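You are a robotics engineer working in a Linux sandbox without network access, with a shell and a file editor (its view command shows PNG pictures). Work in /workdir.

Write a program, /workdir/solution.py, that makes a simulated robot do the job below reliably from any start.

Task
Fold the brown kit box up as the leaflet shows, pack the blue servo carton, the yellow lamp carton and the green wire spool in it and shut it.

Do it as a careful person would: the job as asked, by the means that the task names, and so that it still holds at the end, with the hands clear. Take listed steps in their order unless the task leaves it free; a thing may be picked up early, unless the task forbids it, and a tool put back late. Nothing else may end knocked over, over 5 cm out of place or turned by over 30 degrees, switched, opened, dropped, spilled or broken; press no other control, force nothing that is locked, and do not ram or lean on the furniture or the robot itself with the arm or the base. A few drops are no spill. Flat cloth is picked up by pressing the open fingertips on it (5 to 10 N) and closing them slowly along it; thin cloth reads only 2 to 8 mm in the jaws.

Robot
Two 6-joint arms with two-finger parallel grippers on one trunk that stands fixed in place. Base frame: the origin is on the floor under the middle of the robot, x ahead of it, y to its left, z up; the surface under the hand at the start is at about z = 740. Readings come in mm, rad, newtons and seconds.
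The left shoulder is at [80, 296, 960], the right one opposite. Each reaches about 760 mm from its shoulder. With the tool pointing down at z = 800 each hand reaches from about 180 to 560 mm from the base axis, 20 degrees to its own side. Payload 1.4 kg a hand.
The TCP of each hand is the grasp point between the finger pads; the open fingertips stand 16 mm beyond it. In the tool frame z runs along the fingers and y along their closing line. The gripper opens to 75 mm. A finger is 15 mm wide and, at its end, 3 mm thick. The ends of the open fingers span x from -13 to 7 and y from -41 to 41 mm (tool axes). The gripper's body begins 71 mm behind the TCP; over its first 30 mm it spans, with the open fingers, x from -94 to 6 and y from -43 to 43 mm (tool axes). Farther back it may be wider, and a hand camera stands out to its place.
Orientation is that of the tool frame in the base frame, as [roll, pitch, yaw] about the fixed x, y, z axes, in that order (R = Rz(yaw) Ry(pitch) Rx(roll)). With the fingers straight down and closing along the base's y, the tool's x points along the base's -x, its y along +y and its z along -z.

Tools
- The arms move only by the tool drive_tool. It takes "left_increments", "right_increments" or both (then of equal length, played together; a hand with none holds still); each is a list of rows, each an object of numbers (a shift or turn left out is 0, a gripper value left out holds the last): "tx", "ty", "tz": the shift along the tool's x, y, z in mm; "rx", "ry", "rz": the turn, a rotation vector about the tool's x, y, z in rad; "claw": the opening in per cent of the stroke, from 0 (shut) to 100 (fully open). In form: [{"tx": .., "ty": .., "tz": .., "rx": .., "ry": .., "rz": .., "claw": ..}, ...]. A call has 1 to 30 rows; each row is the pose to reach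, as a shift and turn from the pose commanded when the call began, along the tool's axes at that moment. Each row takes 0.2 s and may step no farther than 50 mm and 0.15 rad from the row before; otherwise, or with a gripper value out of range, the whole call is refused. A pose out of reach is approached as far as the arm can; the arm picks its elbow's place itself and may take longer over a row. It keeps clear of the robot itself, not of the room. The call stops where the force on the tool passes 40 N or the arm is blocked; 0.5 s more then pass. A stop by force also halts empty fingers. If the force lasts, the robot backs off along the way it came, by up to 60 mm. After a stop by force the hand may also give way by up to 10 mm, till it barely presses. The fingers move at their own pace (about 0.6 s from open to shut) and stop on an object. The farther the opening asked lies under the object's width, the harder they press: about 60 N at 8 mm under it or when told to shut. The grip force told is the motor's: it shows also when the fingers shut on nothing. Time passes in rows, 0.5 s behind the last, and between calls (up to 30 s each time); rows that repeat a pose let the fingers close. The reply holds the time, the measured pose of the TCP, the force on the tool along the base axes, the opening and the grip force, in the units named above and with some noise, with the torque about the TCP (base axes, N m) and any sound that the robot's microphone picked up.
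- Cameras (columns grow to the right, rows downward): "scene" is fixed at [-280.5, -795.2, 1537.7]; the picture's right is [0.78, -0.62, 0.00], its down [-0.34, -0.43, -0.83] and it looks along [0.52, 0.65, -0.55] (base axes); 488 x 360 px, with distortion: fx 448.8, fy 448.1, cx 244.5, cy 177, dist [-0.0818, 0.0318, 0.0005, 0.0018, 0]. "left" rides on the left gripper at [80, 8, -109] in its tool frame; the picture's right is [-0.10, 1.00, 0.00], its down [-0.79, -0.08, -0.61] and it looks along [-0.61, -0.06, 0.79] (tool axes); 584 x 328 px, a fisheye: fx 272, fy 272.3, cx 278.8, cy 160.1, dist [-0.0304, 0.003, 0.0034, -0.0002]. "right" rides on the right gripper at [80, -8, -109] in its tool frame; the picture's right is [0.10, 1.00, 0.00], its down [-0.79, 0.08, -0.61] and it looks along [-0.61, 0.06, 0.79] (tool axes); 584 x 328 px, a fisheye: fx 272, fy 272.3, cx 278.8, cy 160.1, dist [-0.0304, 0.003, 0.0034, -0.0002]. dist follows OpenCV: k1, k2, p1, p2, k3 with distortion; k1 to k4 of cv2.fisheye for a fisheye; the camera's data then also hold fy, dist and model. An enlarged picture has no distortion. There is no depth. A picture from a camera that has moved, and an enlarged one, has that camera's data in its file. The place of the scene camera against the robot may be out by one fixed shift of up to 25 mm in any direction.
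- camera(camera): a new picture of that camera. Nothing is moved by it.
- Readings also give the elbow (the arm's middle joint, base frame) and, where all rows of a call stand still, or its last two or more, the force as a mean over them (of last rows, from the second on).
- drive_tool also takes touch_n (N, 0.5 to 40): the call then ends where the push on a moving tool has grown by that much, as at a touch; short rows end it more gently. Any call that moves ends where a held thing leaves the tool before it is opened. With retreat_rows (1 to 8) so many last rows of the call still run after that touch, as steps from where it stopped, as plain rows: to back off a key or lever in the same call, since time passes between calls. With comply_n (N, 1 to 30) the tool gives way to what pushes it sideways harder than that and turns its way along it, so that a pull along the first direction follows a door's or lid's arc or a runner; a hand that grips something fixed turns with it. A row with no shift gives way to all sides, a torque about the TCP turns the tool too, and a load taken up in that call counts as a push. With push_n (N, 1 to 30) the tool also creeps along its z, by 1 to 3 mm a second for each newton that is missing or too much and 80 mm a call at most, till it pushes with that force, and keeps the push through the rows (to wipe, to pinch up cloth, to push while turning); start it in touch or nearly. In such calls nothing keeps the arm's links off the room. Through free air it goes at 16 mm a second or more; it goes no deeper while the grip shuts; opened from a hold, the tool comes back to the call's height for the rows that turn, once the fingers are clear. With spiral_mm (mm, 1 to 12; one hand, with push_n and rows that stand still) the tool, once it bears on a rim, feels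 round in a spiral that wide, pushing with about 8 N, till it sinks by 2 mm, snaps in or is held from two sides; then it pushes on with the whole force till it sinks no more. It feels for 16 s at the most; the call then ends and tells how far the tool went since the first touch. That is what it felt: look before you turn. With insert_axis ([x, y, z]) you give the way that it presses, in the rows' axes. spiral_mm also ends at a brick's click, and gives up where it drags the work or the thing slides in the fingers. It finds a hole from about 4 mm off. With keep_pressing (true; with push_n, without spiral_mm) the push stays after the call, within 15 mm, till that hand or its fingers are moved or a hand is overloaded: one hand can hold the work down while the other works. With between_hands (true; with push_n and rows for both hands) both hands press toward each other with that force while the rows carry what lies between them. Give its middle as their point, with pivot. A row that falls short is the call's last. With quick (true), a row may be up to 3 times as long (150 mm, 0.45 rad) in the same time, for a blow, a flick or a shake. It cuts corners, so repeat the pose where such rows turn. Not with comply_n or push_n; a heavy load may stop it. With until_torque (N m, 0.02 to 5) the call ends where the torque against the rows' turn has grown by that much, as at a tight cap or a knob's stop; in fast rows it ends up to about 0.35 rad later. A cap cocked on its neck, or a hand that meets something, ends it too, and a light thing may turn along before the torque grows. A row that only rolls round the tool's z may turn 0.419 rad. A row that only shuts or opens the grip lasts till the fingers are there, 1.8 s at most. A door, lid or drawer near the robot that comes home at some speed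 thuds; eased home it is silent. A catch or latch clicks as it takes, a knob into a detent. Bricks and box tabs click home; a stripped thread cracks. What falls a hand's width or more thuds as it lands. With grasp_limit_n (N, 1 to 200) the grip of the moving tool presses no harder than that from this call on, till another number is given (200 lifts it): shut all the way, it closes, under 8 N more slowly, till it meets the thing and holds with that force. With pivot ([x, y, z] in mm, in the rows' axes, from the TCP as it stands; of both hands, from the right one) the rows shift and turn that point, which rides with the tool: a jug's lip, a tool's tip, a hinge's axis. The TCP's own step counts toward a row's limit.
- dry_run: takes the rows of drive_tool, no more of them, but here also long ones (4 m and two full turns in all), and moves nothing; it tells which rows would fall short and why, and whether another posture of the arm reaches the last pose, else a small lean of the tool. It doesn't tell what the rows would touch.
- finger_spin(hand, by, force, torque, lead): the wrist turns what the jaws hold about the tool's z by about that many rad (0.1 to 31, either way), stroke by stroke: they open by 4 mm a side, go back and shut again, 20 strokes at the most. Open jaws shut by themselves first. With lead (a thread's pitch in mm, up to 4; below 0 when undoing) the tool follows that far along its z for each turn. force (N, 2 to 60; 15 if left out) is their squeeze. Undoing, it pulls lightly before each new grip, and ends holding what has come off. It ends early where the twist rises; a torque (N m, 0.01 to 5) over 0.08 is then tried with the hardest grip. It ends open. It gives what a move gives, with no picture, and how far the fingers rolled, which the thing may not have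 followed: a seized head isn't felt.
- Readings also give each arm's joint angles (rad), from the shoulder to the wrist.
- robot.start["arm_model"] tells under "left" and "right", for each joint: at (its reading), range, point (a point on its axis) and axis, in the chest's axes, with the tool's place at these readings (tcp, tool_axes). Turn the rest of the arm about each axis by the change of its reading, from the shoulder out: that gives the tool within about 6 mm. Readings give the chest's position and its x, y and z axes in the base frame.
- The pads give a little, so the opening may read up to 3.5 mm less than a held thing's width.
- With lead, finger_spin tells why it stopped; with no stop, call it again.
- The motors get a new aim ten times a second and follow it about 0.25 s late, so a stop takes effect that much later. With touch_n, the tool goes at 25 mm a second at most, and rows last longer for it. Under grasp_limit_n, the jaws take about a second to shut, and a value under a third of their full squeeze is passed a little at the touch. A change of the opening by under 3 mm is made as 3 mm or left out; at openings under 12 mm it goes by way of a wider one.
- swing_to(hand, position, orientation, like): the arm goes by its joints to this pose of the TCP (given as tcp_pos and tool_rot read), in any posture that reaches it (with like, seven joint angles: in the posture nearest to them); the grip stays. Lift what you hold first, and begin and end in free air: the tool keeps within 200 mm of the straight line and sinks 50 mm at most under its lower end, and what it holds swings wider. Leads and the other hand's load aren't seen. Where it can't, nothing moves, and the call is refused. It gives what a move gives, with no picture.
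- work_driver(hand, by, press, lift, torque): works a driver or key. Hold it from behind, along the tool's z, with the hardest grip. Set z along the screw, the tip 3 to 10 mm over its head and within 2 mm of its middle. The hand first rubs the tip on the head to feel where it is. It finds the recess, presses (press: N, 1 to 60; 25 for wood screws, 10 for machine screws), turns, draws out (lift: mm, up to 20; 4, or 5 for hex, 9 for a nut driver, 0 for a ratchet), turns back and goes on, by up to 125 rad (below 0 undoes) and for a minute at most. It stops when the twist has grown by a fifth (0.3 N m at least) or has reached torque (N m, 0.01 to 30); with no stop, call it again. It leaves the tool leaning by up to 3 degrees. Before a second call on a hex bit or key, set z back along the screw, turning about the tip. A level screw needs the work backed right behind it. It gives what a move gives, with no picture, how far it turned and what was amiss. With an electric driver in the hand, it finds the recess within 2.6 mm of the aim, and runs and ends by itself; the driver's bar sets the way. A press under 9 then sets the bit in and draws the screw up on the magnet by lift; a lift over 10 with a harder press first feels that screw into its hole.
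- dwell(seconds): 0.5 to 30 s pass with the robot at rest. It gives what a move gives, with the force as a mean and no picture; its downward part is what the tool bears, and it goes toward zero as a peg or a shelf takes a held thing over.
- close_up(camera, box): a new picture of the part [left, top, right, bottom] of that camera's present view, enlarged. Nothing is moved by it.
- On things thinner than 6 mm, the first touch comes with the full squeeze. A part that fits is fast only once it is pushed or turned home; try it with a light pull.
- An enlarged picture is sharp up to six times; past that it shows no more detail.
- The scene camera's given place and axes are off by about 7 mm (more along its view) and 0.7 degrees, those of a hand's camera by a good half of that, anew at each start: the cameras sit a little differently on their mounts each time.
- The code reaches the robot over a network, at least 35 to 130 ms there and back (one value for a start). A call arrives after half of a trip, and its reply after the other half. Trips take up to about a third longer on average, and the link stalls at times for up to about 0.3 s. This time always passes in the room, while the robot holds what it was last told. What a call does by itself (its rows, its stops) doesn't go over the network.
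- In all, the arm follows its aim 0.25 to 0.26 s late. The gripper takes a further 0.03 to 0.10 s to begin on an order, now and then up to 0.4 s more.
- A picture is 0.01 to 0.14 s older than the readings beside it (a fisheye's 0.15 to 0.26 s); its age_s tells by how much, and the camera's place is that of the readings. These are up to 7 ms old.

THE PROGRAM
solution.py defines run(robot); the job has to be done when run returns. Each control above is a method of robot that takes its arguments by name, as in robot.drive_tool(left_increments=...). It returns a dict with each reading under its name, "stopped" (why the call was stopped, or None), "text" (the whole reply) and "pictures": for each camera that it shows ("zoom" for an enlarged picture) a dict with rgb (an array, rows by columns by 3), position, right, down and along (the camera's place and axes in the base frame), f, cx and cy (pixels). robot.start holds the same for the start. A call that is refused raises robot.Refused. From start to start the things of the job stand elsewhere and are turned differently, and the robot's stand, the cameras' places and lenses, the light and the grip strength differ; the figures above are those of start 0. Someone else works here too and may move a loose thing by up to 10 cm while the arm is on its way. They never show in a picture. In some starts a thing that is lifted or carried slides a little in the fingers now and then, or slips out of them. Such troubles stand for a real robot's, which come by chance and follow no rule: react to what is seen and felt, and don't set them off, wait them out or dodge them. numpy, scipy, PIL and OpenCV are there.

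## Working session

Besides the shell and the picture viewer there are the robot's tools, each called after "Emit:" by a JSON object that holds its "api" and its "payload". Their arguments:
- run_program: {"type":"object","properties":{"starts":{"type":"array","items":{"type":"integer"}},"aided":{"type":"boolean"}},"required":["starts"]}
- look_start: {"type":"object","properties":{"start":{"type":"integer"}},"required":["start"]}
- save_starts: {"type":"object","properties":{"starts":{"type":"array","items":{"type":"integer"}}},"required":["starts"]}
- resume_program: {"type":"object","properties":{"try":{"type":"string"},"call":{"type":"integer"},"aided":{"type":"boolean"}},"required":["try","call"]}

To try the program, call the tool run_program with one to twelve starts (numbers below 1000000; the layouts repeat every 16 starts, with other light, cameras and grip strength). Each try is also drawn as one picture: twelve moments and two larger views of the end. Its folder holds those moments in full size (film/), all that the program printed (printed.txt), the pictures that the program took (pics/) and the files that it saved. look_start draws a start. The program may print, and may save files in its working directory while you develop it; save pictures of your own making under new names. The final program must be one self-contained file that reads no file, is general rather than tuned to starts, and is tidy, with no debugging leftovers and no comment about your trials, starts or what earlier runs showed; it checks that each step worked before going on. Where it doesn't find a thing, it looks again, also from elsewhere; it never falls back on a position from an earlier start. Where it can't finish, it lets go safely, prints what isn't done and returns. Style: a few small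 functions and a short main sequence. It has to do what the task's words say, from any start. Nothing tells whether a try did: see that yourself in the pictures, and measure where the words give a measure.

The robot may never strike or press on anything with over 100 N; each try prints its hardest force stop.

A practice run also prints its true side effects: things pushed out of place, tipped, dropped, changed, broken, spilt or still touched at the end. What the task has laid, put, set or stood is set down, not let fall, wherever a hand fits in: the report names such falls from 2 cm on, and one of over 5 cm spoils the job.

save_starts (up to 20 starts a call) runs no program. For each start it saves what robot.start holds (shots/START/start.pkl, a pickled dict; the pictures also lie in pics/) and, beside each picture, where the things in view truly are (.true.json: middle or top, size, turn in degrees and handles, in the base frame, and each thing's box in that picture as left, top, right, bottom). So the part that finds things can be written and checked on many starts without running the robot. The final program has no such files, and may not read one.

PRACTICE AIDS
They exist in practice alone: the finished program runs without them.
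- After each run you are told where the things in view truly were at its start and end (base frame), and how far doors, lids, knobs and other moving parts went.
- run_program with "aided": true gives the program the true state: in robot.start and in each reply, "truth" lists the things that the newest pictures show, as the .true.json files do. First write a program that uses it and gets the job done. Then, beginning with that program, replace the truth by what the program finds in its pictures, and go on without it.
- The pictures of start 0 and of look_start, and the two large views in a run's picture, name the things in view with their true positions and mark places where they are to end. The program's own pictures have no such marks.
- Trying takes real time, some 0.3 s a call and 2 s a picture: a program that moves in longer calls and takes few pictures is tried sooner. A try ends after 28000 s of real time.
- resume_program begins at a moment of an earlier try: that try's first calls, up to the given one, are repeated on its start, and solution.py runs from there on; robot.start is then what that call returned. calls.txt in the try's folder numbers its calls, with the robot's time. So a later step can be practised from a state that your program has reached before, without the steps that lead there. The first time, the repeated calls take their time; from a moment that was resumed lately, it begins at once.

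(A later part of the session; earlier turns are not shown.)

```bash
cd /workdir/dev; cat p5_see.py
```

```text
# ---------------------------------------------------------------- views

def table_grey(rgb):
    """The colour cast of a camera, from the bright and dull parts of its picture."""
    pixels = rgb.reshape(-1, 3) + 1.0
    light = pixels.mean(1)
    grey = np.median(pixels[(light > np.median(light)) & (pixels[:, 0] < 1.35 * pixels[:, 2]) & (pixels.max(1) < 248)], 0)
    return grey / grey.mean()


def parts_with(mask, seeds):
    """The connected parts of a mask that hold a seed."""
    _, labels = cv2.connectedComponents(mask.astype(np.uint8))
    return np.isin(labels, labels[seeds & mask])


SHELF_BALLS = np.c_[(*grid((120, 70, 10), np.arange(-405, 406, 27), 845, 50),)]


class Sight:
    """A camera at a pose, and the part of its picture that the shelf and the balls of the arms leave clear."""

    def __init__(self, picture, camera, arms):
        self.picture, self.camera = picture, camera
        self.clear = np.pad(np.ones(np.subtract(picture["rgb"].shape[:2], 8), np.uint8), 4)
        balls = np.vstack([arms, SHELF_BALLS])
        centres = apply(inv(camera), balls[:, :3])
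        far = norm(centres, axis=1)
        circles = np.c_[project(picture, centres), 1.1 * picture["f"] * np.arcsin(np.minimum(balls[:, 3] / far, 1))]
        for x, y, radius in circles[(far > balls[:, 3] + 25) & (centres[:, 2] > 0.15 * far)].round().astype(int).tolist():
            cv2.circle(self.clear, (x, y), radius, 0, -1)

    def pixels(self, points):
        return project(self.picture, apply(inv(self.camera), points))

    def read(self, image, points):
        """The image's values at points in the room; zero where these do not show."""
        local = apply(inv(self.camera), points)
        x, y = np.moveaxis(np.clip(project(self.picture, local) + 0.5, 0, np.subtract(image.shape[::-1], 1)).astype(int), -1, 0)
        return image[y, x] * self.clear[y, x] * (local[..., 2] > 0.5 * norm(local, axis=-1))

    def shows(self, points):
        return self.read(self.clear, points) > 0


class View(Sight):
    """A picture, sorted by colours."""

    def __init__(self, picture, camera, arms, grey):
        super().__init__(picture, camera, arms)
        red, green, blue = cv2.split(cv2.GaussianBlur((picture["rgb"] / grey).astype(np.float32), (0, 0), 0.7) + 3)
        self.light, self.warmth = (red + green + blue) / 3, red - blue
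        warm, lush, lit = np.log(red / blue), np.log(green / red), self.light > 22
        yellowish = lit & (warm > 0.13) & (abs(red - green - 0.2 * self.warmth) < 0.15 * self.warmth + 1)
        self.colours = {"brown": lit & (warm > 0.17) & (lush < -0.24 * warm) & (lush > -0.55 * warm),
                        "yellow": parts_with(yellowish, (warm > 0.9) & (lush > -0.2 * warm)),
                        "blue": lit & (warm < -0.17) & (blue > 1.05 * green),
                        "green": lit & (lush > 0.24) & (green > 1.08 * blue),
                        "white": (self.light > 0.5 * np.percentile(self.light, 88)) & (abs(warm) < 0.17) & (lush < 0.045)}
        self.card = cv2.GaussianBlur(self.colours["brown"] - 1.0 * self.colours["white"], (0, 0), 1.5)


def search(rig, score, around, spread, count):
    """The pose on the table that scores best, by trials spread about a pose and then ever closer round the best ones."""
    x = rig.random.uniform(-1, 1, (count, 3)) * spread
    for share in 1.5 / count ** (1 / 3) * 0.55 ** np.arange(7):
        best = x[np.argsort(-score(around @ level(*x.T)))[:30]]
        x = np.vstack([best, *(best + rig.random.normal(0, share, (15, *best.shape)) * spread)])
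    return around @ level(*best[0])


def locate(rig, views, points, weights, around, spread):
    """Where a thing stands whose points of weight 1 are brown and those of weight -1 white; None if it does not show."""
    def score(poses):
        return sum(view.read(view.card, apply(poses, points)) for view in views) @ weights

    pose = search(rig, score, around, spread, int(np.clip(np.prod(spread) / 2000, 1000, 1.2e6 / len(points))))
    seen = sum(view.shows(apply(pose, points)) for view in views) @ abs(weights)
    return pose if seen > 0.2 * abs(weights).sum() and score(pose) > 0.45 * seen else None


# ---------------------------------------------------------------- seeing the box

def edge_samples():
    """Points along all the panels' outlines: the panel's number, the point and the outline's direction in its frame."""
    rows = [(k, a + t * (b - a), unit(b - a)) for k, outline in enumerate(OUTLINES.values())
            for a, b in zip(outline, np.roll(outline, -1, 0)) for t in np.arange(3, norm(b - a) - 1, 6) / norm(b - a)]
    return map(np.array, zip(*rows))


def hangs_on(panel, crease):
    return panel is not None and (panel == crease or hangs_on(PANELS[panel][0], crease))


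EDGE_PANEL, EDGE_POINT, EDGE_WAY = edge_samples()
HANGS_ON = np.array([[hangs_on(panel, crease) for crease in CREASES] for panel in PANELS])
STENCILS = np.array([cv2.fillPoly(np.zeros((220, 280), np.uint8), [(outline[:, :2] + 110).round().astype(int)], 1)
                     for outline in OUTLINES.values()])
POSE_DOUBT, CAMERA_DOUBT, UNSEEN, FLAT = (3.0, 3.0, 1.0), (1.0, 1.0, 1.0, 0.3, 0.3, 0.3), 15.0, 7.0


def surface(box, step):
    """Points spread over all the box's panels, in its own frame."""
    points = []
    for name, stencil in zip(PANELS, STENCILS):
        y, x = step * np.array(np.nonzero(stencil[5::step, 5::step])) - 105
        points.append(apply(inv(box.pose) @ box.frame(name), np.c_[x, y, 0 * x]))
    return np.vstack(points)


def locate_box(rig, views, box, spread):
    points = surface(box, 21)
    return locate(rig, views, points, np.ones(len(points)), box.pose, spread)


def first_hit(frames, eye, points):
    """The panel that each ray from the eye through the points meets first, or -1, and how far behind its point."""
    local = inv(frames)
    origin, rays = apply(local, eye)[:, None], unit(points - eye) @ np.swapaxes(local[:, :3, :3], 1, 2)
    far = -origin[..., 2] / (rays[..., 2] + 1e-9)
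    x, y = np.moveaxis(np.clip(origin[..., :2] + far[..., None] * rays[..., :2] + 110.5, 0, (279, 219)).astype(int), -1, 0)
    far = np.where((far > 0) & (STENCILS[np.arange(len(frames))[:, None], y, x] > 0), far, np.inf)
    return np.where(far.min(0) < np.inf, far.argmin(0), -1), far.min(0) - norm(points - eye, axis=-1)


def visible_edges(sight, box):
    """The box's edges that show: their panels, points, directions across them, a pixel's size there, whether card
    lies behind, and how far they shift with the box's pose, its creases and the camera's pose."""
    frames, eye = np.array([*box.frames.values()]), sight.camera[:3, 3]
    own = frames[EDGE_PANEL]
    points, along = ((own[:, :3, :3] @ v[..., None])[..., 0] for v in (EDGE_POINT, EDGE_WAY))
    normal, ray = own[:, :3, 2], points + own[:, :3, 3] - eye
    outward = np.cross(along, normal)
    points = eye + ray - CARD / 2 * normal * np.sign(dot(normal, ray) * dot(outward, ray))[:, None]
    across, size = unit(np.cross(along, ray)), norm(ray, axis=1) / sight.picture["f"]
    across *= np.sign(dot(across, outward))[:, None]
    inner, depth = first_hit(frames, eye, points - across * (2.5 * size + CARD / 2 * abs(dot(across, normal)))[:, None])
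    outer, behind = first_hit(frames, eye, points + across * (2.5 * size + 1)[:, None])
    contrast = (outer < 0) | (behind * abs(dot(unit(ray), frames[outer, :3, 2])) > 7)
    seen = ((inner == EDGE_PANEL) | (depth > 8)) & contrast & sight.shows(points) & (abs(dot(along, unit(ray))) < 0.93)
    points, across = points[seen], across[seen]

    def turning(pivots, axes):
        return np.radians(np.einsum("npk,pk->np", np.cross(points[:, None] - pivots, across[:, None]), axes))

    shift = np.c_[across @ box.pose[:3, :2], turning(box.pose[None, :3, 3], Z[None]),
                  turning(frames[1:, :3, 3], -frames[1:, :3, 1]) * HANGS_ON[EDGE_PANEL[seen]],
                  -across @ sight.camera[:3, :3], -turning(eye[None], sight.camera[:3, :3].T)]
    return EDGE_PANEL[seen], points, across, size[seen], outer[seen] >= 0, shift


def edge_noise(size, on_card):
    return 0.4 + size * (0.4 + 0.5 * on_card)


def edge_offsets(view, points, across, size, on_card, spread):
    """How far across from each point the picture shows an edge, or nan; the spread tells how far off it may be."""
    reach = np.ceil(min(30, 2 + 2.5 * np.max(spread / size, initial=0)))
    steps = np.arange(-reach, reach + 0.1, 0.5) * size[:, None]
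    pixels = view.pixels(points[:, None] + steps[..., None] * across[:, None])
    light, warmth = sample(view.light, pixels), sample(view.warmth, pixels)
    fall = np.where(on_card[:, None], abs(light[:, :-4] - light[:, 4:]), warmth[:, :-4] - warmth[:, 4:])
    a, b, c, steps = fall[:, :-2], fall[:, 1:-1], fall[:, 2:], steps[:, 3:-3]
    strength = b / (np.minimum(light[:, :-6], light[:, 6:]) + 10) / (1 + on_card[:, None])
    merit = (b >= a) * (b > c) * (strength > 0.055) * np.sqrt(strength.clip(0, 0.25)) * np.exp(-0.5 * (steps / spread[:, None]) ** 2)
    best = np.arange(len(points)), merit.argmax(1)
    offsets = steps[best] + size / 4 * ((a - c) / np.minimum(a - 2 * b + c, -1e-6))[best]
    return np.where(merit[best] > 0.01, offsets, np.nan)


class Fit(NamedTuple):
    """A box fitted to a picture, with the camera's pose, the covariance that is left, and each panel's edge points that match and miss."""
    box: Box
    camera: np.ndarray
    covariance: np.ndarray
    matches: np.ndarray
    misses: np.ndarray

    @property
    def merit(self):
        return sum(self.matches - 0.6 * self.misses)

    def beats(self, count, ratio):
        return sum(self.matches) > max(count, ratio * sum(self.misses))

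    @property
    def good(self):
        return self.beats(40, 1.2)


def fit_box(view, box, doubt, used=np.ones(len(PANELS), bool), shares=(0.7, 0.45, 0.25, 0.12, 0.06, 0.03, 0)):
    """Fit the box's pose, its creases and the camera's pose to the edges in a view. The doubt tells how far off
    each of them may be, in mm and degrees, and the shares how much of that each round searches."""
    view, camera, x = copy(view), view.camera, 0 * doubt
    for share in shares:
        view.camera, fitted = camera @ exp6(np.r_[x[-6:-3], np.radians(x[-3:])]), box.changed(x[:-6])
        panels, points, across, size, on_card, shift = visible_edges(view, fitted)
        noise, vague = edge_noise(size, on_card), share * norm(shift * doubt, axis=1)
        offsets = edge_offsets(view, points, across, size, on_card, np.hypot(vague, 2 * noise))
        wanted, step = np.nan_to_num(offsets), 0 * x
        for scale in (1, 0.5, 0.3, 0.3):
            weights = (np.isfinite(offsets) & used[panels]) / (np.hypot(noise, scale * vague) ** 2 + (wanted - shift @ step) ** 2) / 3
            information = shift.T @ (weights[:, None] * shift) + np.diag(doubt ** -2.0)
            step = np.linalg.solve(information, shift.T @ (weights * wanted) - x / doubt ** 2)
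        x = x + step
    matched = abs(offsets - shift @ step) < 1.2 * noise
    return Fit(box.changed(x[:-6]), camera @ exp6(np.r_[x[-6:-3], np.radians(x[-3:])]), inv(information),
               *(np.bincount(panels[some], minlength=len(PANELS)) for some in (matched, ~matched)))


def doubts(rig):
    """How far off the box's pose, its creases and a camera's pose may be. While a crease is in doubt, so is the pose."""
    creases = np.maximum([rig.doubt[name] * (name not in rig.locked) for name in CREASES], 1.0)
    return np.r_[np.array(POSE_DOUBT) * (3 if creases.max() > 10 else 1), creases, CAMERA_DOUBT]


def agreement(view, box):
    """How well the box's edges lie on those of the picture."""
    _, points, across, size, on_card, _ = visible_edges(view, box)
    near = 1.5 * edge_noise(size, on_card)
    return np.where(abs(edge_offsets(view, points, across, size, on_card, near)) < near, 1, -0.6).sum()


def best_fit(view, box, doubt):
    """Fit the box; a crease that may be far off is first left out of it, then tried at all its angles."""
    view, vague, angles = copy(view), doubt[3:-6] > 10, np.arange(-54, 109, 3.0)
    first = fit_box(view, box, doubt, ~HANGS_ON[:, vague].any(1))
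    if not vague.any():
        return first
    view.camera, found = first.camera, first.box
    for name in np.array(CREASES)[vague]:
        scores = [agreement(view, found.folded({name: angle})) - min(abs(angle - box.angles[name]) / 5, 5) for angle in angles]
        found = found.folded({name: angles[np.argmax(scores)]})
    return max(fit_box(view, found, doubt, shares=(0.3, 0.15, 0.07, 0.03, 0)), fit_box(view, box, doubt), key=lambda fit: fit.merit)


def make_out(rig, view, box, slack=1):
    """The best fit of a box to a view, where it was or else where it has got to; the slack widens the doubt of its pose."""
    fit = best_fit(view, box, np.r_[slack * doubts(rig)[:3], doubts(rig)[3:]])
    for enough, spread in ((4, (120, 120, 40)), (1, (200, 200, 120))):
        pose = None if fit.beats(40, enough) else locate_box(rig, [view], box, spread)
        moved = fit if pose is None else best_fit(view, box.at(pose), np.r_[9, 9, 3, doubts(rig)[3:]])
        fit = moved if moved.beats(40, 1.5) and moved.merit > fit.merit + 15 else fit
    return fit


def doubts_left(rig, fit):
    """How far off each crease may still be after a fit."""
    amiss = (fit.misses > 1.5 * fit.matches + 4)[1:] & [abs(rig.box.angles[name]) > FLAT for name in CREASES]
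    unproven = (doubts(rig)[3:-6] > 10) & (fit.matches @ HANGS_ON < np.maximum(8, 1.5 * fit.misses @ HANGS_ON))
    return dict(zip(CREASES, np.where(amiss | unproven, UNSEEN, np.sqrt(np.diag(fit.covariance)[3:-6]))))


def observe(hand):
    """Look from where the hand is and correct what is known of the box, if the view shows it well; gives the fit."""
    rig, view = hand.rig, hand.view()
    fit = make_out(rig, view, rig.box)
    log_view(hand, view, fit)
    if fit.good:
        rig.doubt = doubts_left(rig, fit)
        rig.box = fit.box.folded({name: rig.box.angles[name] for name in CREASES if rig.doubt[name] > 10} | rig.locked)
        rig.things |= {item: rig.things[item]._replace(pose=rig.box.pose @ pose) for item, pose in rig.packed.items()}
    return fit


def unmoved(hand):
    """Look whether the box still stands where it did; someone may have moved it."""
    planned, fit = hand.rig.box.pose, observe(hand)
    off = log6(inv(planned) @ hand.rig.box.pose)
    return norm(off[:2]) < 15 and abs(off[5]) < 0.09 and sum(fit.misses) < 1.2 * sum(fit.matches) + 25


def confirm(hand):
    if not unmoved(hand):
        raise Trouble("the box is not where it was")


def information(sight, box):
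    """How much a view would tell of the box's pose, its creases and the camera's pose."""
    *_, size, on_card, shift = visible_edges(sight, box)
    shift = shift / (edge_noise(size, on_card) * (2 + on_card))[:, None]
    return shift.T @ shift


def viewpoints(hand, targets, near, far, margin):
    """Free poses from which the hand's camera looks at one of the targets, and their joint angles."""
    random, count = hand.rig.random, 1200
    targets = random.choice(targets, count)
    turns = rot(random.normal(size=(count, 3)), random.uniform(0, 35, count)) @ hand.pointing(targets, *random.uniform((-15, -120), (55, 120), (count, 2)).T)[:, :3, :3]
    poses = frame(targets, turns) @ frame(-apply(hand.mount, np.outer(random.uniform(near, far, count), (0, -0.28, 0.96))))
    q, room = hand.chain.solve(poses)
    poses = poses[(room > 0.15) & (q[:, 2] < 2.4)]
    poses = poses[np.minimum(hand.clearance(poses, hand.width, hand.rig.box), gap(hand.chain.balls(poses, hand.width), hand.other.balls()) - 25) > margin]
    return poses, hand.chain.solve(poses)[0]


def face(hand, names, elsewhere):
    """Go where the box's pose and the named creases show best, if wanted away from where the hand is."""
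    rig, chosen = hand.rig, [0, 1, 2, *(3 + CREASES.index(name) for name in names)]

    def doubt_left(pose):
        left = np.diag(inv(information(hand.sight(pose), rig.box) + np.diag(doubts(rig) ** -2.0)))
        return left[chosen].sum() ** 0.5

    poses, q = viewpoints(hand, [apply(rig.box.frame(name), np.mean(BOUNDS[name], 0)) for name in ("base", *names)], 190, 340, 25)
    way = abs(q - hand.chain.solve(hand.goal)[0]).max(-1)
    options = [(doubt_left(poses[n]) + 0.4 * way[n], n) for n in np.flatnonzero(way > 0.3 * elsewhere)[:50]]
    if options:
        hand.travel(poses[min(options)[1]])


def inspect(hand, *names):
    """Look at the box from the best places until its pose and the named creases are known well."""
    rig = hand.rig
    for attempt in range(6):
        if attempt:
            hand = hand.other if attempt % 2 == 0 else hand
            hand.other.park()
            rig.doubt.update({name: UNSEEN + 4 * attempt for name in names if rig.doubt[name] > 7})
        face(hand, names, attempt > 0)
        if observe(hand).good and all(rig.doubt[name] < 4.5 + 0.5 * attempt for name in names):
            return
    raise Trouble("the box cannot be made out")


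def tell_apart(hand, *states):
    """Which of these sets of angles the box shows best, looking from several places if that is not plain."""
    rig, merits = hand.rig, np.zeros(len(states))
    rig.doubt = {name: 6 if name in states[0] else 3 for name in CREASES}
    for attempt in range(4):
        face(hand, [*states[0]][:3], attempt > 0)
        view = hand.view()
        fits = [make_out(rig, view, rig.box.folded(state), 3) for state in states]
        log_view(hand, view, max(fits, key=lambda fit: fit.merit))
        merits += [fit.merit for fit in fits]
        print('  apart', merits)
        if merits.max() - np.sort(merits)[-2] > 40:
            break
    rig.box = fits[merits.argmax()].box
    return states[merits.argmax()]


def review(hand, angles):
    """Note the angles that a move should have left, and look how they are."""
    rig = hand.rig
    rig.box = rig.box.folded(angles | rig.locked)
    rig.doubt = {name: UNSEEN if name in angles else max(rig.doubt[name], 3) for name in CREASES}
    inspect(hand, *angles)
```

```bash
cd /workdir/dev; cat p8_pack.py; sed -n 1,110p p1_geom.py
```

```text
# ---------------------------------------------------------------- the items

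SLOTS = {"blue servo carton": (-42, 40, 0), "yellow lamp carton": (38, 38, 0), "green wire spool": (0, -26, 0)}
LIFTS, HOVER = np.array([28, 60, 110, 175]), frame(-80 * Z)


class Transfer(NamedTuple):
    """How a hand takes an item somewhere: along which of its axes the jaws close, the grasp in its frame,
    the item's and the tool's poses along the table, and the lift."""
    merit: float = -np.inf
    hand: Hand = None
    axis: int = 1
    grasp: np.ndarray = None
    way: np.ndarray = None
    tools: np.ndarray = None
    lift: float = 0


def size_of(rig, name):
    return rig.things[name].high - rig.things[name].low


def leeway(rig, name, poses):
    """How far an item at these poses keeps from the box's walls and from where its wings and its flap come down."""
    x, y, _ = np.moveaxis(apply(inv(rig.box.pose) @ poses, outline(name, size_of(rig, name))), -1, 0)
    return np.minimum(83 - abs(x), np.minimum(y + 64, 77 - y)).min(-1)


def headroom(rig, poses, lift):
    """How far an item that is lifted from these poses keeps from the lid and the leaflet."""
    tall = [rig.things["leaflet"], *(rig.box.blocks()[name] for name in (*BACK[1:], *WINGS))]
    return distances(tall, poses[..., :3, 3] + np.multiply.outer(lift + 10, Z)).min(-1) - 48


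def look_for(hand, name):
    """Find an item from where the hand is, or else from elsewhere; True if the hand could stay. Well inside the box it counts as packed."""
    rig, views = hand.rig, [hand.view()]
    log_view(hand, views[0], None)
    rig.things[name] = seek(rig, name, lambda views: find_item(rig, name, views[-1:]), views)
    if rig.locked and leeway(rig, name, rig.things[name].pose) > 0:
        rig.packed[name] = inv(rig.box.pose) @ rig.things[name].pose
    return len(views) == 1


def look_between_jaws(hand, name):
    """An item as it shows between the jaws; as it was last seen if they hide too much of it."""
    view = hand.view()
    log_view(hand, view, None)
    return find_item(hand.rig, name, [view], 14) or hand.rig.things[name]


def offset_of(name, seen, planned):
    """The shift and the turn from one place of an item to another."""
    return apply(seen.pose, seen.high * Z) - apply(planned.pose, planned.high * Z), ((yaw_of(seen.pose) - yaw_of(planned.pose) + 90) % 180 - 90) * ("carton" in name)


def grasps(rig, name, axis):
    """Tool poses in an item's frame as the open jaws come to it and once they have squared it up, the turn that it makes, and the cost."""
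    carton, (width, length, height) = "carton" in name, size_of(rig, name)[[axis, 1 - axis, 2]]
    shares = rig.random.normal(0, np.linspace(0.2, 1.2, 9000), (4, 9000)).clip(-1, 1)
    skew, tilt, lean, along = shares * np.array([35 * axis, 47, 6 + 8 * axis, length / 2 - 14] if carton else [0, 46, 6, 0])[:, None]
    skew = skew if carton else rig.random.uniform(-180, 180, len(skew))
    middle = level(0, 0, 90 - 90 * axis) @ frame(np.c_[along, 0 * along, height / 2 - 1 + abs(tilt) / 15 + abs(lean) / 3])
    square = frame(rotation=rot(Y, tilt) @ rot(Z, rig.random.choice((0, 180), len(tilt))) @ DOWN) @ frame((1, 0, -10))
    cost = abs(tilt) / 60 + abs(lean) / 25 + carton * (skew / 20) ** 2 + abs(along) / 30 + 12 / (77 - width)
    return middle @ frame(rotation=rot(Z, skew) @ rot(X, lean)) @ square, middle @ square, skew, cost


def best_transfer(hand, name, axis, spots, judge):
    """The best way for a hand to take an item to one of the spots; the judge gives their cost."""
    rig, start, size = hand.rig, hand.rig.things[name].pose, size_of(hand.rig, name)
    taken, held, skew, cost = grasps(rig, name, axis)
    picks = [Stage(rig.box, start @ taken @ back, min(size[axis] + 28, 75)) for back in (HOVER, np.eye(4))]
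    found, ease = hand.shortlist(picks, [name, "table", "base"], cost)
    if not len(found):
        return Transfer()
    k = rig.random.integers(len(found), size=len(spots))
    n, turn, lift = found[k], rig.random.uniform(-150, 150, len(spots)), rig.random.choice(LIFTS[1:], len(spots))
    first = np.c_[np.tile(start[:2, 3], (len(n), 1)), yaw_of(start) + skew[n]]
    way = level(*np.moveaxis(np.linspace(first, np.c_[spots, first[:, 2] + turn], 7), -1, 0), start[2, 3])
    others = [block for other, block in rig.things.items() if other in ITEMS and other != name]
    crowded = (15 - distances(others, apply(way[-1], outline(name, size))).min((-1, -2))).clip(0)
    cost = judge(way[-1]) + cost[n] + 1 - ease[k] + abs(turn) / 500 + (lift - LIFTS[1]) / 80 + crowded / 10
    keep = (cost < np.inf) & (crowded < 9) & (headroom(rig, way[1:], lift).min(0) > 0)
    n, way, lift, cost = n[keep], way[:, keep], lift[keep], cost[keep]
    tools = np.array([start @ taken[n], *way[1:] @ held[n]])
    stages = [Stage(rig.box, poses, size[axis]) for poses in frame(np.outer(lift, Z)) @ tools]
    stages += [Stage(rig.box, tools[-1] @ back, min(size[axis] + 14, 75)) for back in (np.eye(4), HOVER)]
    found, ease = hand.shortlist(stages, [name, "table", "base"], cost)
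    return next((Transfer(own - cost[k], hand, axis, taken[n[k]], way[:, k], tools[:, k], lift[k]) for k, own in zip(found, ease)), Transfer())


def pick(hand, name, grasp, width):
    """Grip an item, after a look from above and one with the jaws round it; False if it no longer lies as planned."""
    rig, planned, wide = hand.rig, hand.rig.things[name], min(width + 28, 75)
    hand.other.park()
    hand.travel(planned.pose @ grasp @ HOVER, 75)
    stayed = look_for(hand, name)
    shift, turn = offset_of(name, rig.things[name], planned)
    if not stayed or norm(shift) > 15 or abs(turn) > 12 or name in rig.packed:
        return False
    pose = frame(shift) @ planned.pose @ level(0, 0, turn) @ grasp
    if hand.drive(hand.plan(frame(30 * Z) @ pose, wide) + hand.plan(pose, step=8)):
        shift, turn = offset_of(name, look_between_jaws(hand, name), rig.things[name])
        print('  close', shift, round(turn), (hand.pose() - pose)[:3, 3])
        if norm(shift) < 12 and abs(turn) < 15 and (hand.pose() - pose)[2, 3] < 7:
            hand.drive(linger(hand.plan(pose, 0), 7), 20)
            trace(hand, 'grasped')
            if -7 < hand.opening() - width < 10:
                return True
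    hand.drive(linger(hand.plan(hand.goal, wide), 2) + hand.plan(frame(30 * Z) @ pose) + hand.plan(pose @ HOVER))
    look_for(hand, name)
    return False


def lower(hand, tool):
    """Lower a held item bit by bit; False if it comes down on something too early."""
    for height in (30, 10):
        if hand.goal[2, 3] > tool[2, 3] + height and not (hand.move(frame(height * Z) @ tool, grip=20) and (hand.pose() - hand.goal)[2, 3] < 8):
            return False
    return True


def set_down(hand, name, place, tool):
    """Set a held item on its place, let it go and look where it lies."""
    rig = hand.rig
    hand.drive(linger(hand.plan(tool, step=5), 1), 20)
    trace(hand, f'set {(hand.pose() - tool)[:3, 3]}')
    rig.things[name] = rig.things[name]._replace(pose=place)
    hand.drive(linger(hand.plan(tool, min(hand.opening() + 13, 75)), 2) + hand.plan(tool @ HOVER) + hand.plan(hand.goal, 75))
    if leeway(rig, name, place) > 0:
        confirm(hand)
    look_for(hand, name)


def lowest_way(plan, name):
    """The tool's poses along a transfer, each lifted no higher than it has to be."""
    rig, lifts = plan.hand.rig, np.full(len(plan.way), plan.lift)
    blocks = [block for other, block in {**rig.things, **rig.box.blocks()}.items() if other not in (name, "table", "base")]
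    for lift in LIFTS[LIFTS < plan.lift][::-1]:
        room = (plan.hand.clearance(frame(lift * Z) @ plan.tools, size_of(rig, name)[plan.axis], rig.box, [name, "table"]) - 15, headroom(rig, plan.way, lift),
                distances(blocks, apply(frame(lift * Z) @ plan.way, outline(name, size_of(rig, name)))).min((1, 2)) - 25)
        lifts[minimum_filter1d(np.min(room, 0), 3) > 0] = lift
    return frame(np.outer(lifts, Z)) @ plan.tools


def transfer(rig, name, spots, judge, least=-np.inf):
    """Pick an item up, carry it as low as can be and set it down at one of the spots; False if no plan has the least merit.

    If the way or the spot turns out not to be free, the item is taken back."""
    plans = [best_transfer(hand, name, axis, spots, judge) for hand in rig.hands for axis in ((0, 1) if "carton" in name else (1,))]
    _, hand, axis, grasp, way, tools, _ = plan = max(plans, key=lambda plan: plan.merit)
    print('TRANSFER', name, round(plan.merit, 2), hand and (hand.side, axis, int(plan.lift), grasp[:3, [2, 3]].T.round(2).tolist(), where(way[-1])))
    if plan.merit > least and pick(hand, name, grasp, size_of(rig, name)[axis]):
        slip = (look_between_jaws(hand, name).pose - hand.pose() @ inv(grasp))[:3, 3] @ way[0, :3, 1 - axis]
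        print('  slip', round(slip, 1))
        tools[:, :3, 3] -= np.clip(slip, -20, 20) * way[:, :3, 1 - axis]
        tools[0] = hand.goal
        path = lowest_way(plan, name)
        if hand.move(*path, grip=20) and (leeway(rig, name, way[-1]) < 0 or unmoved(hand)) and lower(hand, tools[-1]):
            set_down(hand, name, way[-1], tools[-1])
        elif hand.opening() > size_of(rig, name)[axis] - 7:
            hand.move(*path[norm(path - hand.goal, axis=(1, 2)).argmin()::-1], frame(10 * Z) @ tools[0], grip=20)
            set_down(hand, name, way[0], tools[0])
            raise Trouble(f"the {name} could not be carried to its place")
        else:
            hand.let_go()
            look_for(hand, name)
    return plan.merit > least


def set_on_table(rig, name, cost_of):
    """Set an item down on a free spot of the table; False if no hand can."""
    def judge(poses):
        points = poses[:, :3, 3]
        blocks = [block for other, block in {**rig.things, **rig.box.blocks()}.items() if other not in (name, "table")]
        free = np.minimum(distances(blocks, points + 10 * Z).min(-1), rig.inland(points) + 15)
        return np.where(free > 65, cost_of(points[:, :2]) + (100 - free).clip(0) / 100, np.inf)

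    return transfer(rig, name, rig.random.uniform((220, -450), (650, 450), (9000, 2)), judge)


def clear_round(rig, spot, but):
    """Put the loose item that lies nearest to a spot aside, away from there and from the box; it joins those that are left out."""
    def cost_of(spots):
        return (380 - np.minimum(norm(spots - spot[:2], axis=1), norm(spots - rig.box.pose[:2, 3], axis=1))).clip(0) / 100

    for cost, name in sorted(((cost_of(rig.things[name].pose[None, :2, 3])[0], name) for name in ITEMS), reverse=True):
        if cost > 0.5 and name not in (*but, *rig.packed) and set_on_table(rig, name, cost_of):
            but.append(name)
            return True
    return False


def turn_aside(rig):
    """Slide the box such that its lid is toward the robot and bars the way to neither side."""
    places = STATIONS["lid flap"] + rig.random.normal(0, (30, 50, 15), (20, 3))
    ways = open_ways(rig)
    return any(all(slide(rig, place) for place in way[1:]) for way in (way_to(rig, ways, place) for place in places) if way)


def pack(rig, name):
    """Put an item into its corner of the box; one that lies badly for that is first fetched to the hand in front of the box."""
    def judge(poses):
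        room, later = leeway(rig, name, poses), [slot for other, slot in slots.items() if other not in (name, *rig.packed)]
        spare = distances([Block(pose, *rig.things[name][1:]) for pose in poses], np.array([*later, 1e4 * X]))
        return np.where(room > 6, (12 - room).clip(0) / 15 + (46 - spare).clip(0).sum(0) / 8, np.inf)

    slots = {item: apply(rig.box.pose, slot) for item, slot in SLOTS.items()}
    packer = min((hand.chain.base for hand in rig.hands), key=lambda base: base @ rig.box.pose[:2, 1])
    inside, place = slots[name][:2] + rig.random.normal(0, 17, (9000, 2)), rig.things[name].pose[:3, 3]
    if not (transfer(rig, name, inside, judge, -4 if norm(place[:2] - packer) > 520 else -np.inf)
            or set_on_table(rig, name, lambda spots: abs(norm(spots - packer, axis=1) - 380) / 100)
            or transfer(rig, name, inside, judge) or clear_round(rig, place, [name]) or turn_aside(rig)):
        raise Trouble(f"the {name} is out of reach")
from copy import copy
from functools import cached_property
from typing import Callable, NamedTuple

import cv2
import numpy as np
from numpy.linalg import inv, norm
from scipy.ndimage import map_coordinates, minimum_filter1d
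from scipy.spatial.transform import Rotation

TABLE_Z = 740.0
X, Y, Z = np.eye(3)
CROSS = np.swapaxes(np.cross(np.eye(3)[:, None], np.eye(3)), 1, 2)


# ---------------------------------------------------------------- rigid frames

def frame(position=(0, 0, 0), rotation=np.eye(3)):
    """One pose, or an array of poses."""
    T = np.zeros(np.broadcast_shapes(np.shape(position)[:-1], np.shape(rotation)[:-2]) + (4, 4))
    T[..., :3, :3], T[..., :3, 3], T[..., 3, 3] = rotation, position, 1
    return T


def rot(axis, degrees):
    angle = np.radians(degrees)[..., None, None]
    K = (CROSS @ unit(axis)[..., None, :, None])[..., 0]
    return np.eye(3) + np.sin(angle) * K + (1 - np.cos(angle)) * K @ K


def unit(v):
    return np.asarray(v, float) / (norm(v, axis=-1, keepdims=True) + 1e-12)


def dot(a, b):
    return (a * b).sum(-1)


def exp6(v):
    return frame(v[:3], Rotation.from_rotvec(v[3:6]).as_matrix())


def log6(T):
    return np.r_[T[:3, 3], Rotation.from_matrix(T[:3, :3]).as_rotvec()]


def apply(T, points):
    """One point or an array of them, carried by one pose or by each of many."""
    shift = T[..., :3, 3] if T.ndim == 2 or np.ndim(points) == 1 else T[..., None, :3, 3]
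    return np.asarray(points, float) @ np.swapaxes(T[..., :3, :3], -1, -2) + shift


def grid(*values):
    """All combinations, as one array for each list of values."""
    return [a.ravel() for a in np.meshgrid(*values, indexing="ij")]


def level(x, y, yaw, z=0.0):
    """Poses that are shifted and turned about the vertical."""
    return frame(np.stack(np.broadcast_arrays(x, y, z), -1), rot(Z, yaw))


def yaw_of(T):
    return np.degrees(np.arctan2(T[..., 1, 0], T[..., 0, 0]))


class Block(NamedTuple):
    """A cuboid: its frame, and two opposite corners in it."""
    pose: np.ndarray
    low: tuple
    high: tuple


def distances(blocks, points):
    """From points (..., 3) to each of the blocks."""
    poses, low, high = map(np.array, zip(*blocks))
    T = inv(poses)
    local = (points @ T[:, :3, :3].reshape(-1, 3).T).reshape(*points.shape[:-1], len(T), 3) + T[:, :3, 3]
    outside = local - np.clip(local, low, high)
    return np.sqrt(np.einsum("...k,...k", outside, outside))


# ---------------------------------------------------------------- kinematics

class Chain:
    """Forward and inverse kinematics of one arm, from the robot's own arm model."""

    JOINTS = [0, 1, 3, 4, 5, 6]
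    FINGER_BALLS, UPPER_BALLS = 10, 3
    MASSES = (0.0, 1.5, 1.0, 0.5, 0.4, 0.7)

    def __init__(self, start, side):
        model = start["arm_model"][side]
        chest = frame(start["chest position"], np.transpose(start["chest axes"]))
        self.at = np.array(model["at"])[self.JOINTS]
        self.low, self.high = np.array(model["range"])[self.JOINTS].T
        self.points = apply(chest, model["point"])[self.JOINTS]
        self.axes = unit(model["axis"])[self.JOINTS] @ chest[:3, :3].T
        self.tool = chest @ frame(model["tcp"], Rotation.from_matrix(np.transpose(model["tool_axes"])).as_matrix())
        self.sign, self.offsets, self.stand = np.sign(self.axes[0, 2]), np.zeros(6), np.eye(4)
        tool, p, _ = self.joints(np.array([0, 0, 0, 0, np.pi / 2, 0]))
        self.base = p[0, :2]
        self.shoulder = np.array([p[1, 0] - p[0, 0], p[1, 2]])
        self.upper, self.lower, self.link = norm(p[2] - p[1]), norm(p[3] - p[2]), p[4, 2] - p[3, 2]
        self.bend = np.arctan2(p[3, 0] - p[2, 0], p[3, 2] - p[2, 2])
        self.wrist = apply(inv(tool), p[3] + self.link * Z)

    def correct(self, offsets, shift, lean):
        """Give the joints offsets and the stand a lean, such that the tool lies by this shift from where it read at the start."""
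        self.offsets, self.stand = offsets, np.eye(4)
```

```bash
cd /workdir/dev; cat sim.py; cat top.py; cat fake.py; cat dev/sm.sh 2>/dev/null || cat sm.sh; cat ed.py; cat p3_box.py
```

```text
"""kinematic dry run of the whole job on a layout"""
from top import *
import time,traceback
LEAF[4]=level(429,-334,215,740); LEAF[13]=level(296,-399,213,740)
def setup(i):
    rig=world(i); rig.edge=LEAF[i]@level(0,-388,90) if i!=13 else level(237,0,312,740); rig.robot.r['text']='click'
    for h in rig.hands: h.mount=h.mount
    return rig
def observe(hand): hand.rig.doubt=dict.fromkeys(CREASES,1.); return Fit(0,0,0,np.array([100]),np.array([0]))
def look_for(h,n):
    r=h.rig
    if r.locked and leeway(r,n,r.things[n].pose)>0: r.packed[n]=inv(r.box.pose)@r.things[n].pose
    return True
S.tell_apart=lambda h,*s:(setattr(h.rig,'box',h.rig.box.folded(s[0])),setattr(h.rig,'clicks',2),s[0])[2]
S.observe=observe; S.inspect=lambda h,*n:observe(h); S.look_for=look_for; S.find_item=lambda rig,n,*v:rig.things[n]; Hand.view=lambda h:None; S.log_view=lambda *a:None; S.mark=lambda rig,tag:OUT.append(f'MARK {tag} t{rig.robot.t:.0f} cpu{time.process_time()-T0[0]:.0f}'); S.trace=lambda *a:None
op=Hand.opening; HELD=[None]; GW=[0]; pk=S.pick
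def pick(h,n,g,w): GW[0]=w; return pk(h,n,g,w)
S.pick=pick
def opening(h):
    w=op(h)
    if w<1 and hasattr(h,'goal'):
        for n in ITEMS:
            if n in h.rig.things and norm(h.rig.things[n].pose[:3,3]-h.goal[:3,3])<45: HELD[0]=n
        if HELD[0]: return GW[0]
    elif w>1: HELD[0]=None
    return w
Hand.opening=opening
def review(h,a):
    a={k:min(v,31) if k in SIDES and h.rig.box.angles[k]<32 and v<45 else v for k,v in a.items()}
    if set(a)==set(SIDES): a={}
    h.rig.box=h.rig.box.folded(a|h.rig.locked)
S.review=review
OUT=[]; T0=[0]
S.print=lambda *a,**k:OUT.append(' '.join(map(str,a)))
def brief():
    s=''
    for l in OUT:
        w=l.split()
        if w[0] in('PRY','PUSH','TURN','ROLL','RAISE','TWIST','SHUT','SEAT','SQUEEZE'): s+=' '+w[0][:2]+''.join(x[0] for x in w[1:] if not x.isdigit())
        elif w[0]=='plan': s+=':'+('X' if w[2]=='-inf' else '%.1f%s'%(float(w[2]),w[3][0]))+('' if w[-1]=='None' else '>'+str([int(v) for v in eval(l.split('way ')[1])[-1]]).replace(' ',''))
        elif w[0]=='SLIDE': s+='~'
        elif w[0]=='TRANSFER': s+=f' T{w[1][0]}{w[4]}'+('L' if ', 0, ' in l[:60] else '')
        elif w[0] in('TROUBLE','FAIL'): s+=' !'+l[:70]+'!'
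        elif w[0]=='MARK' and w[1]=='end': s+=' '+l
    return s
if __name__=='__main__':
  for i in map(int,sys.argv[1:]):
    OUT.clear(); T0[0]=time.process_time(); rig=setup(i%16); rig.random=np.random.default_rng(i//16); ims=[]
    try:
        for step in (fold_sides,fold_front,fold_lid,fill,shut): step(rig); ims.append(drig(rig,i))
    except Trouble as e: OUT.append(f'FAIL {e}')
    except Exception: traceback.print_exc()
    S.mark(rig,'end'); open(f'sim_{i}.txt','w').write('\n'.join(OUT)); print(i,brief(),flush=True); pickle.dump(ims+[drig(rig,i)],open(f'sim_{i}.pkl','wb'))
from fake import *
import layouts,cv2
globals().update({k:v for k,v in S.__dict__.items() if not k.startswith('__') and k!='print'})
LEAF=pickle.load(open('leaflets.pkl','rb'))
K=.36
def px(p): p=np.asarray(p); return np.stack([(560-p[...,1])*K,(900-p[...,0])*K],-1).round().astype(int)
def canvas(tag):
    im=np.full((int(800*K),int(1120*K),3),255,'u1')
    for v in range(100,900,100): cv2.line(im,tuple(px((v,600)).tolist()),tuple(px((v,-600)).tolist()),(230,230,230))
    for v in range(-500,600,100): cv2.line(im,tuple(px((0,v)).tolist()),tuple(px((900,v)).tolist()),(230,230,230) if v else (180,180,180))
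    cv2.rectangle(im,tuple(px((162,445)).tolist()),tuple(px((0,-445)).tolist()),(90,90,90),-1); cv2.rectangle(im,(0,0),(im.shape[1]-1,im.shape[0]-1),(0,0,0))
    cv2.putText(im,str(tag),(5,20),0,.6,(0,0,0),1); return im
def dbox(im,b,c=(30,90,160)):
    for n in PANELS: cv2.polylines(im,[px(apply(b.frame(n),OUTLINES[n]))],True,c)
def dblock(im,b,c):
    P=apply(b.pose,np.c_[(*grid(*zip(b.low,b.high)),)]); cv2.polylines(im,[cv2.convexHull(px(P))],True,c,2)
COL={'b':(255,0,0),'y':(0,200,230),'g':(0,160,0),'l':(120,120,120)}
def world(i):
    s=layouts.things(i); b=s['brown kit box']; rig=Rig(Fake(i)); rig.box=Box(level(*b['centre'][:2],b['yaw'],740))
    for n in ITEMS:
        if n in s: rig.things[n]=Block(level(*s[n]['centre'][:2],s[n]['yaw'],741.5),-np.array(ITEMS[n])*(.5,.5,0),np.array(ITEMS[n])*(.5,.5,1))
    rig.things['leaflet']=Block(LEAF[i]@LEAFLET_LEAN,(-213,0,-100),(213,300,3)); return rig
def drig(rig,tag):
    im=canvas(tag); dbox(im,rig.box)
    for n,b in rig.things.items():
        if n not in FURNITURE: dblock(im,b,COL[n[0]])
    return im
if __name__=='__main__':
    ims=[drig(world(i),i) for i in range(16)]
    cv2.imwrite('/workdir/v/a.png',np.vstack([np.hstack(ims[k:k+4]) for k in range(0,16,4)]))
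"""kinematic stand-in for the robot: catches coding errors, refusals and reach problems"""
import sys,pickle,importlib.util,numpy as np
from scipy.spatial.transform import Rotation
spec=importlib.util.spec_from_file_location('sol','/workdir/solution.py'); S=importlib.util.module_from_spec(spec); spec.loader.exec_module(S)
class Fake:
    class Refused(Exception): pass
    def __init__(s,i=2):
        s.start=pickle.load(open(f'/workdir/shots/{i}/start.pkl','rb')); s.r=dict(s.start); s.r['stopped']=None; s.r['text']=''; s.r.pop('truth',None); s.t=0; s.calls=0
        s.T={h:S.frame(s.r[h+'_tcp_pos'],Rotation.from_euler('xyz',s.r[h+'_tool_rot']).as_matrix()) for h in('left','right')}
        s.chain={h:S.Chain(s.start,h) for h in s.T}
    def rep(s,dt):
        s.t+=dt; s.calls+=1; s.r=dict(s.r,clock=s.t)
        for h,T in s.T.items(): s.r[h+'_tcp_pos']=T[:3,3].tolist(); s.r[h+'_tool_rot']=Rotation.from_matrix(T[:3,:3]).as_euler('xyz').tolist()
        return s.r
    def drive_tool(s,**k):
        for h in s.T:
            rows=k.get(h+'_increments')
            if rows:
                assert 1<=len(rows)<=30; last=np.eye(4); n=len(rows)
                for r in rows:
                    D=S.exp6(np.array([r[a] for a in('tx','ty','tz','rx','ry','rz')])); d=S.log6(np.linalg.inv(last)@D); last=D
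                    assert np.linalg.norm(d[:3])<=50 and np.linalg.norm(d[3:])<=.15,d
                    if s.chain[h].solve(s.T[h]@D)[1]<-.02: s.limits=getattr(s,'limits',0)+1
                s.T[h]=s.T[h]@D; s.r[h+'_gripper_width']=r['claw']*.75
        return s.rep(.6+.2*n)
    def swing_to(s,hand,position,orientation): s.T[hand]=S.frame(position,Rotation.from_euler('xyz',orientation).as_matrix()); return s.rep(1.5)
    def dwell(s,seconds): return s.rep(seconds+.6)
    def camera(s,camera): return s.rep(.1)
    def close_up(s,camera,box): return {'pictures':{'zoom':s.start['pictures'][camera]}}
#!/bin/sh
r=$1; shift
for n in "$@"; do echo "== $n: $(grep -E "^(MARK|TROUBLE|DONE|TRANSFER)" /workdir/runs/${r}_start$n/dev.txt | awk '/^MARK/{printf "%s@%d ",$2,$3; next} /^TRANSFER/{printf "T%s%s ",substr($2,1,1),$5; next} /^DONE/{printf "DONE "; next} {printf "[%s] ",substr($0,9,40)}')"; done
def sub(f,*pairs):
    s=open(f).read()
    for a,b in pairs:
        assert a in s,(f,a)
        s=s.replace(a,b)
    open(f,'w').write(s)
def cut(f,start,end,new=''):
    s=open(f).read(); i=s.index(start); j=s.index(end,i) if end else len(s)
    open(f,'w').write(s[:i]+new+s[j:])


# ---------------------------------------------------------------- the box

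CARD = 3.0


def strip(*half):
    """A panel that is symmetric about the blank's long axis, from its right half."""
    return [*half, *[(-x, y) for x, y in half[::-1]]]


# Name: parent, a point on the crease, the way from the crease into the flat panel, outline. The box frame lies
# under the middle of the base, with x toward the right side and y toward the lid.
PANELS = {
    "base": (None, (0, 0), (1, 0), strip((91.5, -81.5), (91.5, 81.5))),
    "front wall": ("base", (0, -81.5), (0, -1), strip((92.2, -129.5), (92.2, -81.5))),
    "wall top": ("front wall", (0, -129.5), (0, -1), strip((88.6, -136.4), (89, -129.5))),
    "inner wall": ("wall top", (0, -136.4), (0, -1),
                   strip((33, -182.1), (35, -185.2), (65, -185.2), (67, -182.1), (85.9, -182.1), (88.6, -136.4))),
    "back wall": ("base", (0, 81.5), (0, 1), strip((91.4, 81.5), (91.4, 130))),
    "lid": ("back wall", (0, 130), (0, 1), strip((87.4, 130), (87.4, 282.8))),
    "lid flap": ("lid", (0, 282.8), (0, 1), strip((82, 282.8), (70.4, 322.7))),
}
for word, s in (("right", 1), ("left", -1)):
    for name, parent, crease, way, outline in (
            ("side", "base", (91.5, 0), (1, 0), [(91.5, -78.4), (139.5, -78.4), (139.5, 78.4), (91.5, 78.4)]),
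            ("front ear", word + " side", (116, -78.4), (0, -1),
             [(95.1, -137.8), (127.6, -137.8), (137.6, -117.7), (137.6, -78.4), (95.1, -78.4)]),
            ("back ear", word + " side", (116, 78.4), (0, 1),
             [(94.8, 78.4), (137.5, 78.4), (137.5, 114.1), (127.4, 134.2), (94.8, 134.2)]),
            ("lid wing", "lid", (87.4, 220), (1, 0), [(87.4, 136.1), (95.3, 138.5), (103.7, 144.2), (112.4, 154.4), (120.4, 167.4),
                                                      (126.8, 180.8), (126.8, 260.8), (87.4, 276.2)])):
        PANELS[f"{word} {name}"] = (parent, (s * crease[0], crease[1]), (s * way[0], way[1]), [(s * x, y) for x, y in outline[::s]])


def crease_frame(name):
    """A panel's frame in the flat blank: x from its crease into it, y along the crease, z out of its inner face."""
    _, point, way, _ = PANELS[name]
    return frame((*point, CARD / 2), np.c_[(*way, 0), np.cross(Z, (*way, 0)), Z])


CREASES = list(PANELS)[1:]
JOINTS = {name: (inv(crease_frame(parent)) if parent else np.eye(4)) @ crease_frame(name) for name, (parent, *_) in PANELS.items()}
OUTLINES = {name: apply(inv(crease_frame(name)), [(x, y, CARD / 2) for x, y in PANELS[name][3]]) for name in PANELS}
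BOUNDS = {name: (points.min(0) - CARD / 2 * Z, points.max(0) + CARD / 2 * Z) for name, points in OUTLINES.items()}


class Box:
    """Where the box stands and how far each crease is folded, in degrees."""

    def __init__(self, pose, angles=None):
        self.pose, self.angles = pose, {**dict.fromkeys(PANELS, 0.0), **(angles or {})}

    def folded(self, angles):
        return Box(self.pose, {**self.angles, **angles})

    def at(self, pose):
        return Box(pose, self.angles)

    def changed(self, change):
        """The box shifted along its x and y, turned, and with each crease folded further."""
        return Box(self.pose @ level(*change[:3]),
                   {name: self.angles[name] + more for name, more in zip(CREASES, change[3:])})

    @cached_property
    def frames(self):
        frames, turns = {None: self.pose}, frame(rotation=rot(-Y, [self.angles[name] for name in PANELS]))
        for (name, (parent, *_)), turn in zip(PANELS.items(), turns):
            frames[name] = frames[parent] @ JOINTS[name] @ turn
        return {name: frames[name] for name in PANELS}

    def frame(self, name, angle=None):
        """A panel's frame in the base frame; with an angle, as if its own crease were folded that far."""
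        return self.frames[name] if angle is None else self.frames[name] @ frame(rotation=rot(-Y, angle - self.angles[name]))

    def blocks(self):
        return {name: Block(pose, *BOUNDS[name]) for name, pose in self.frames.items()}
```

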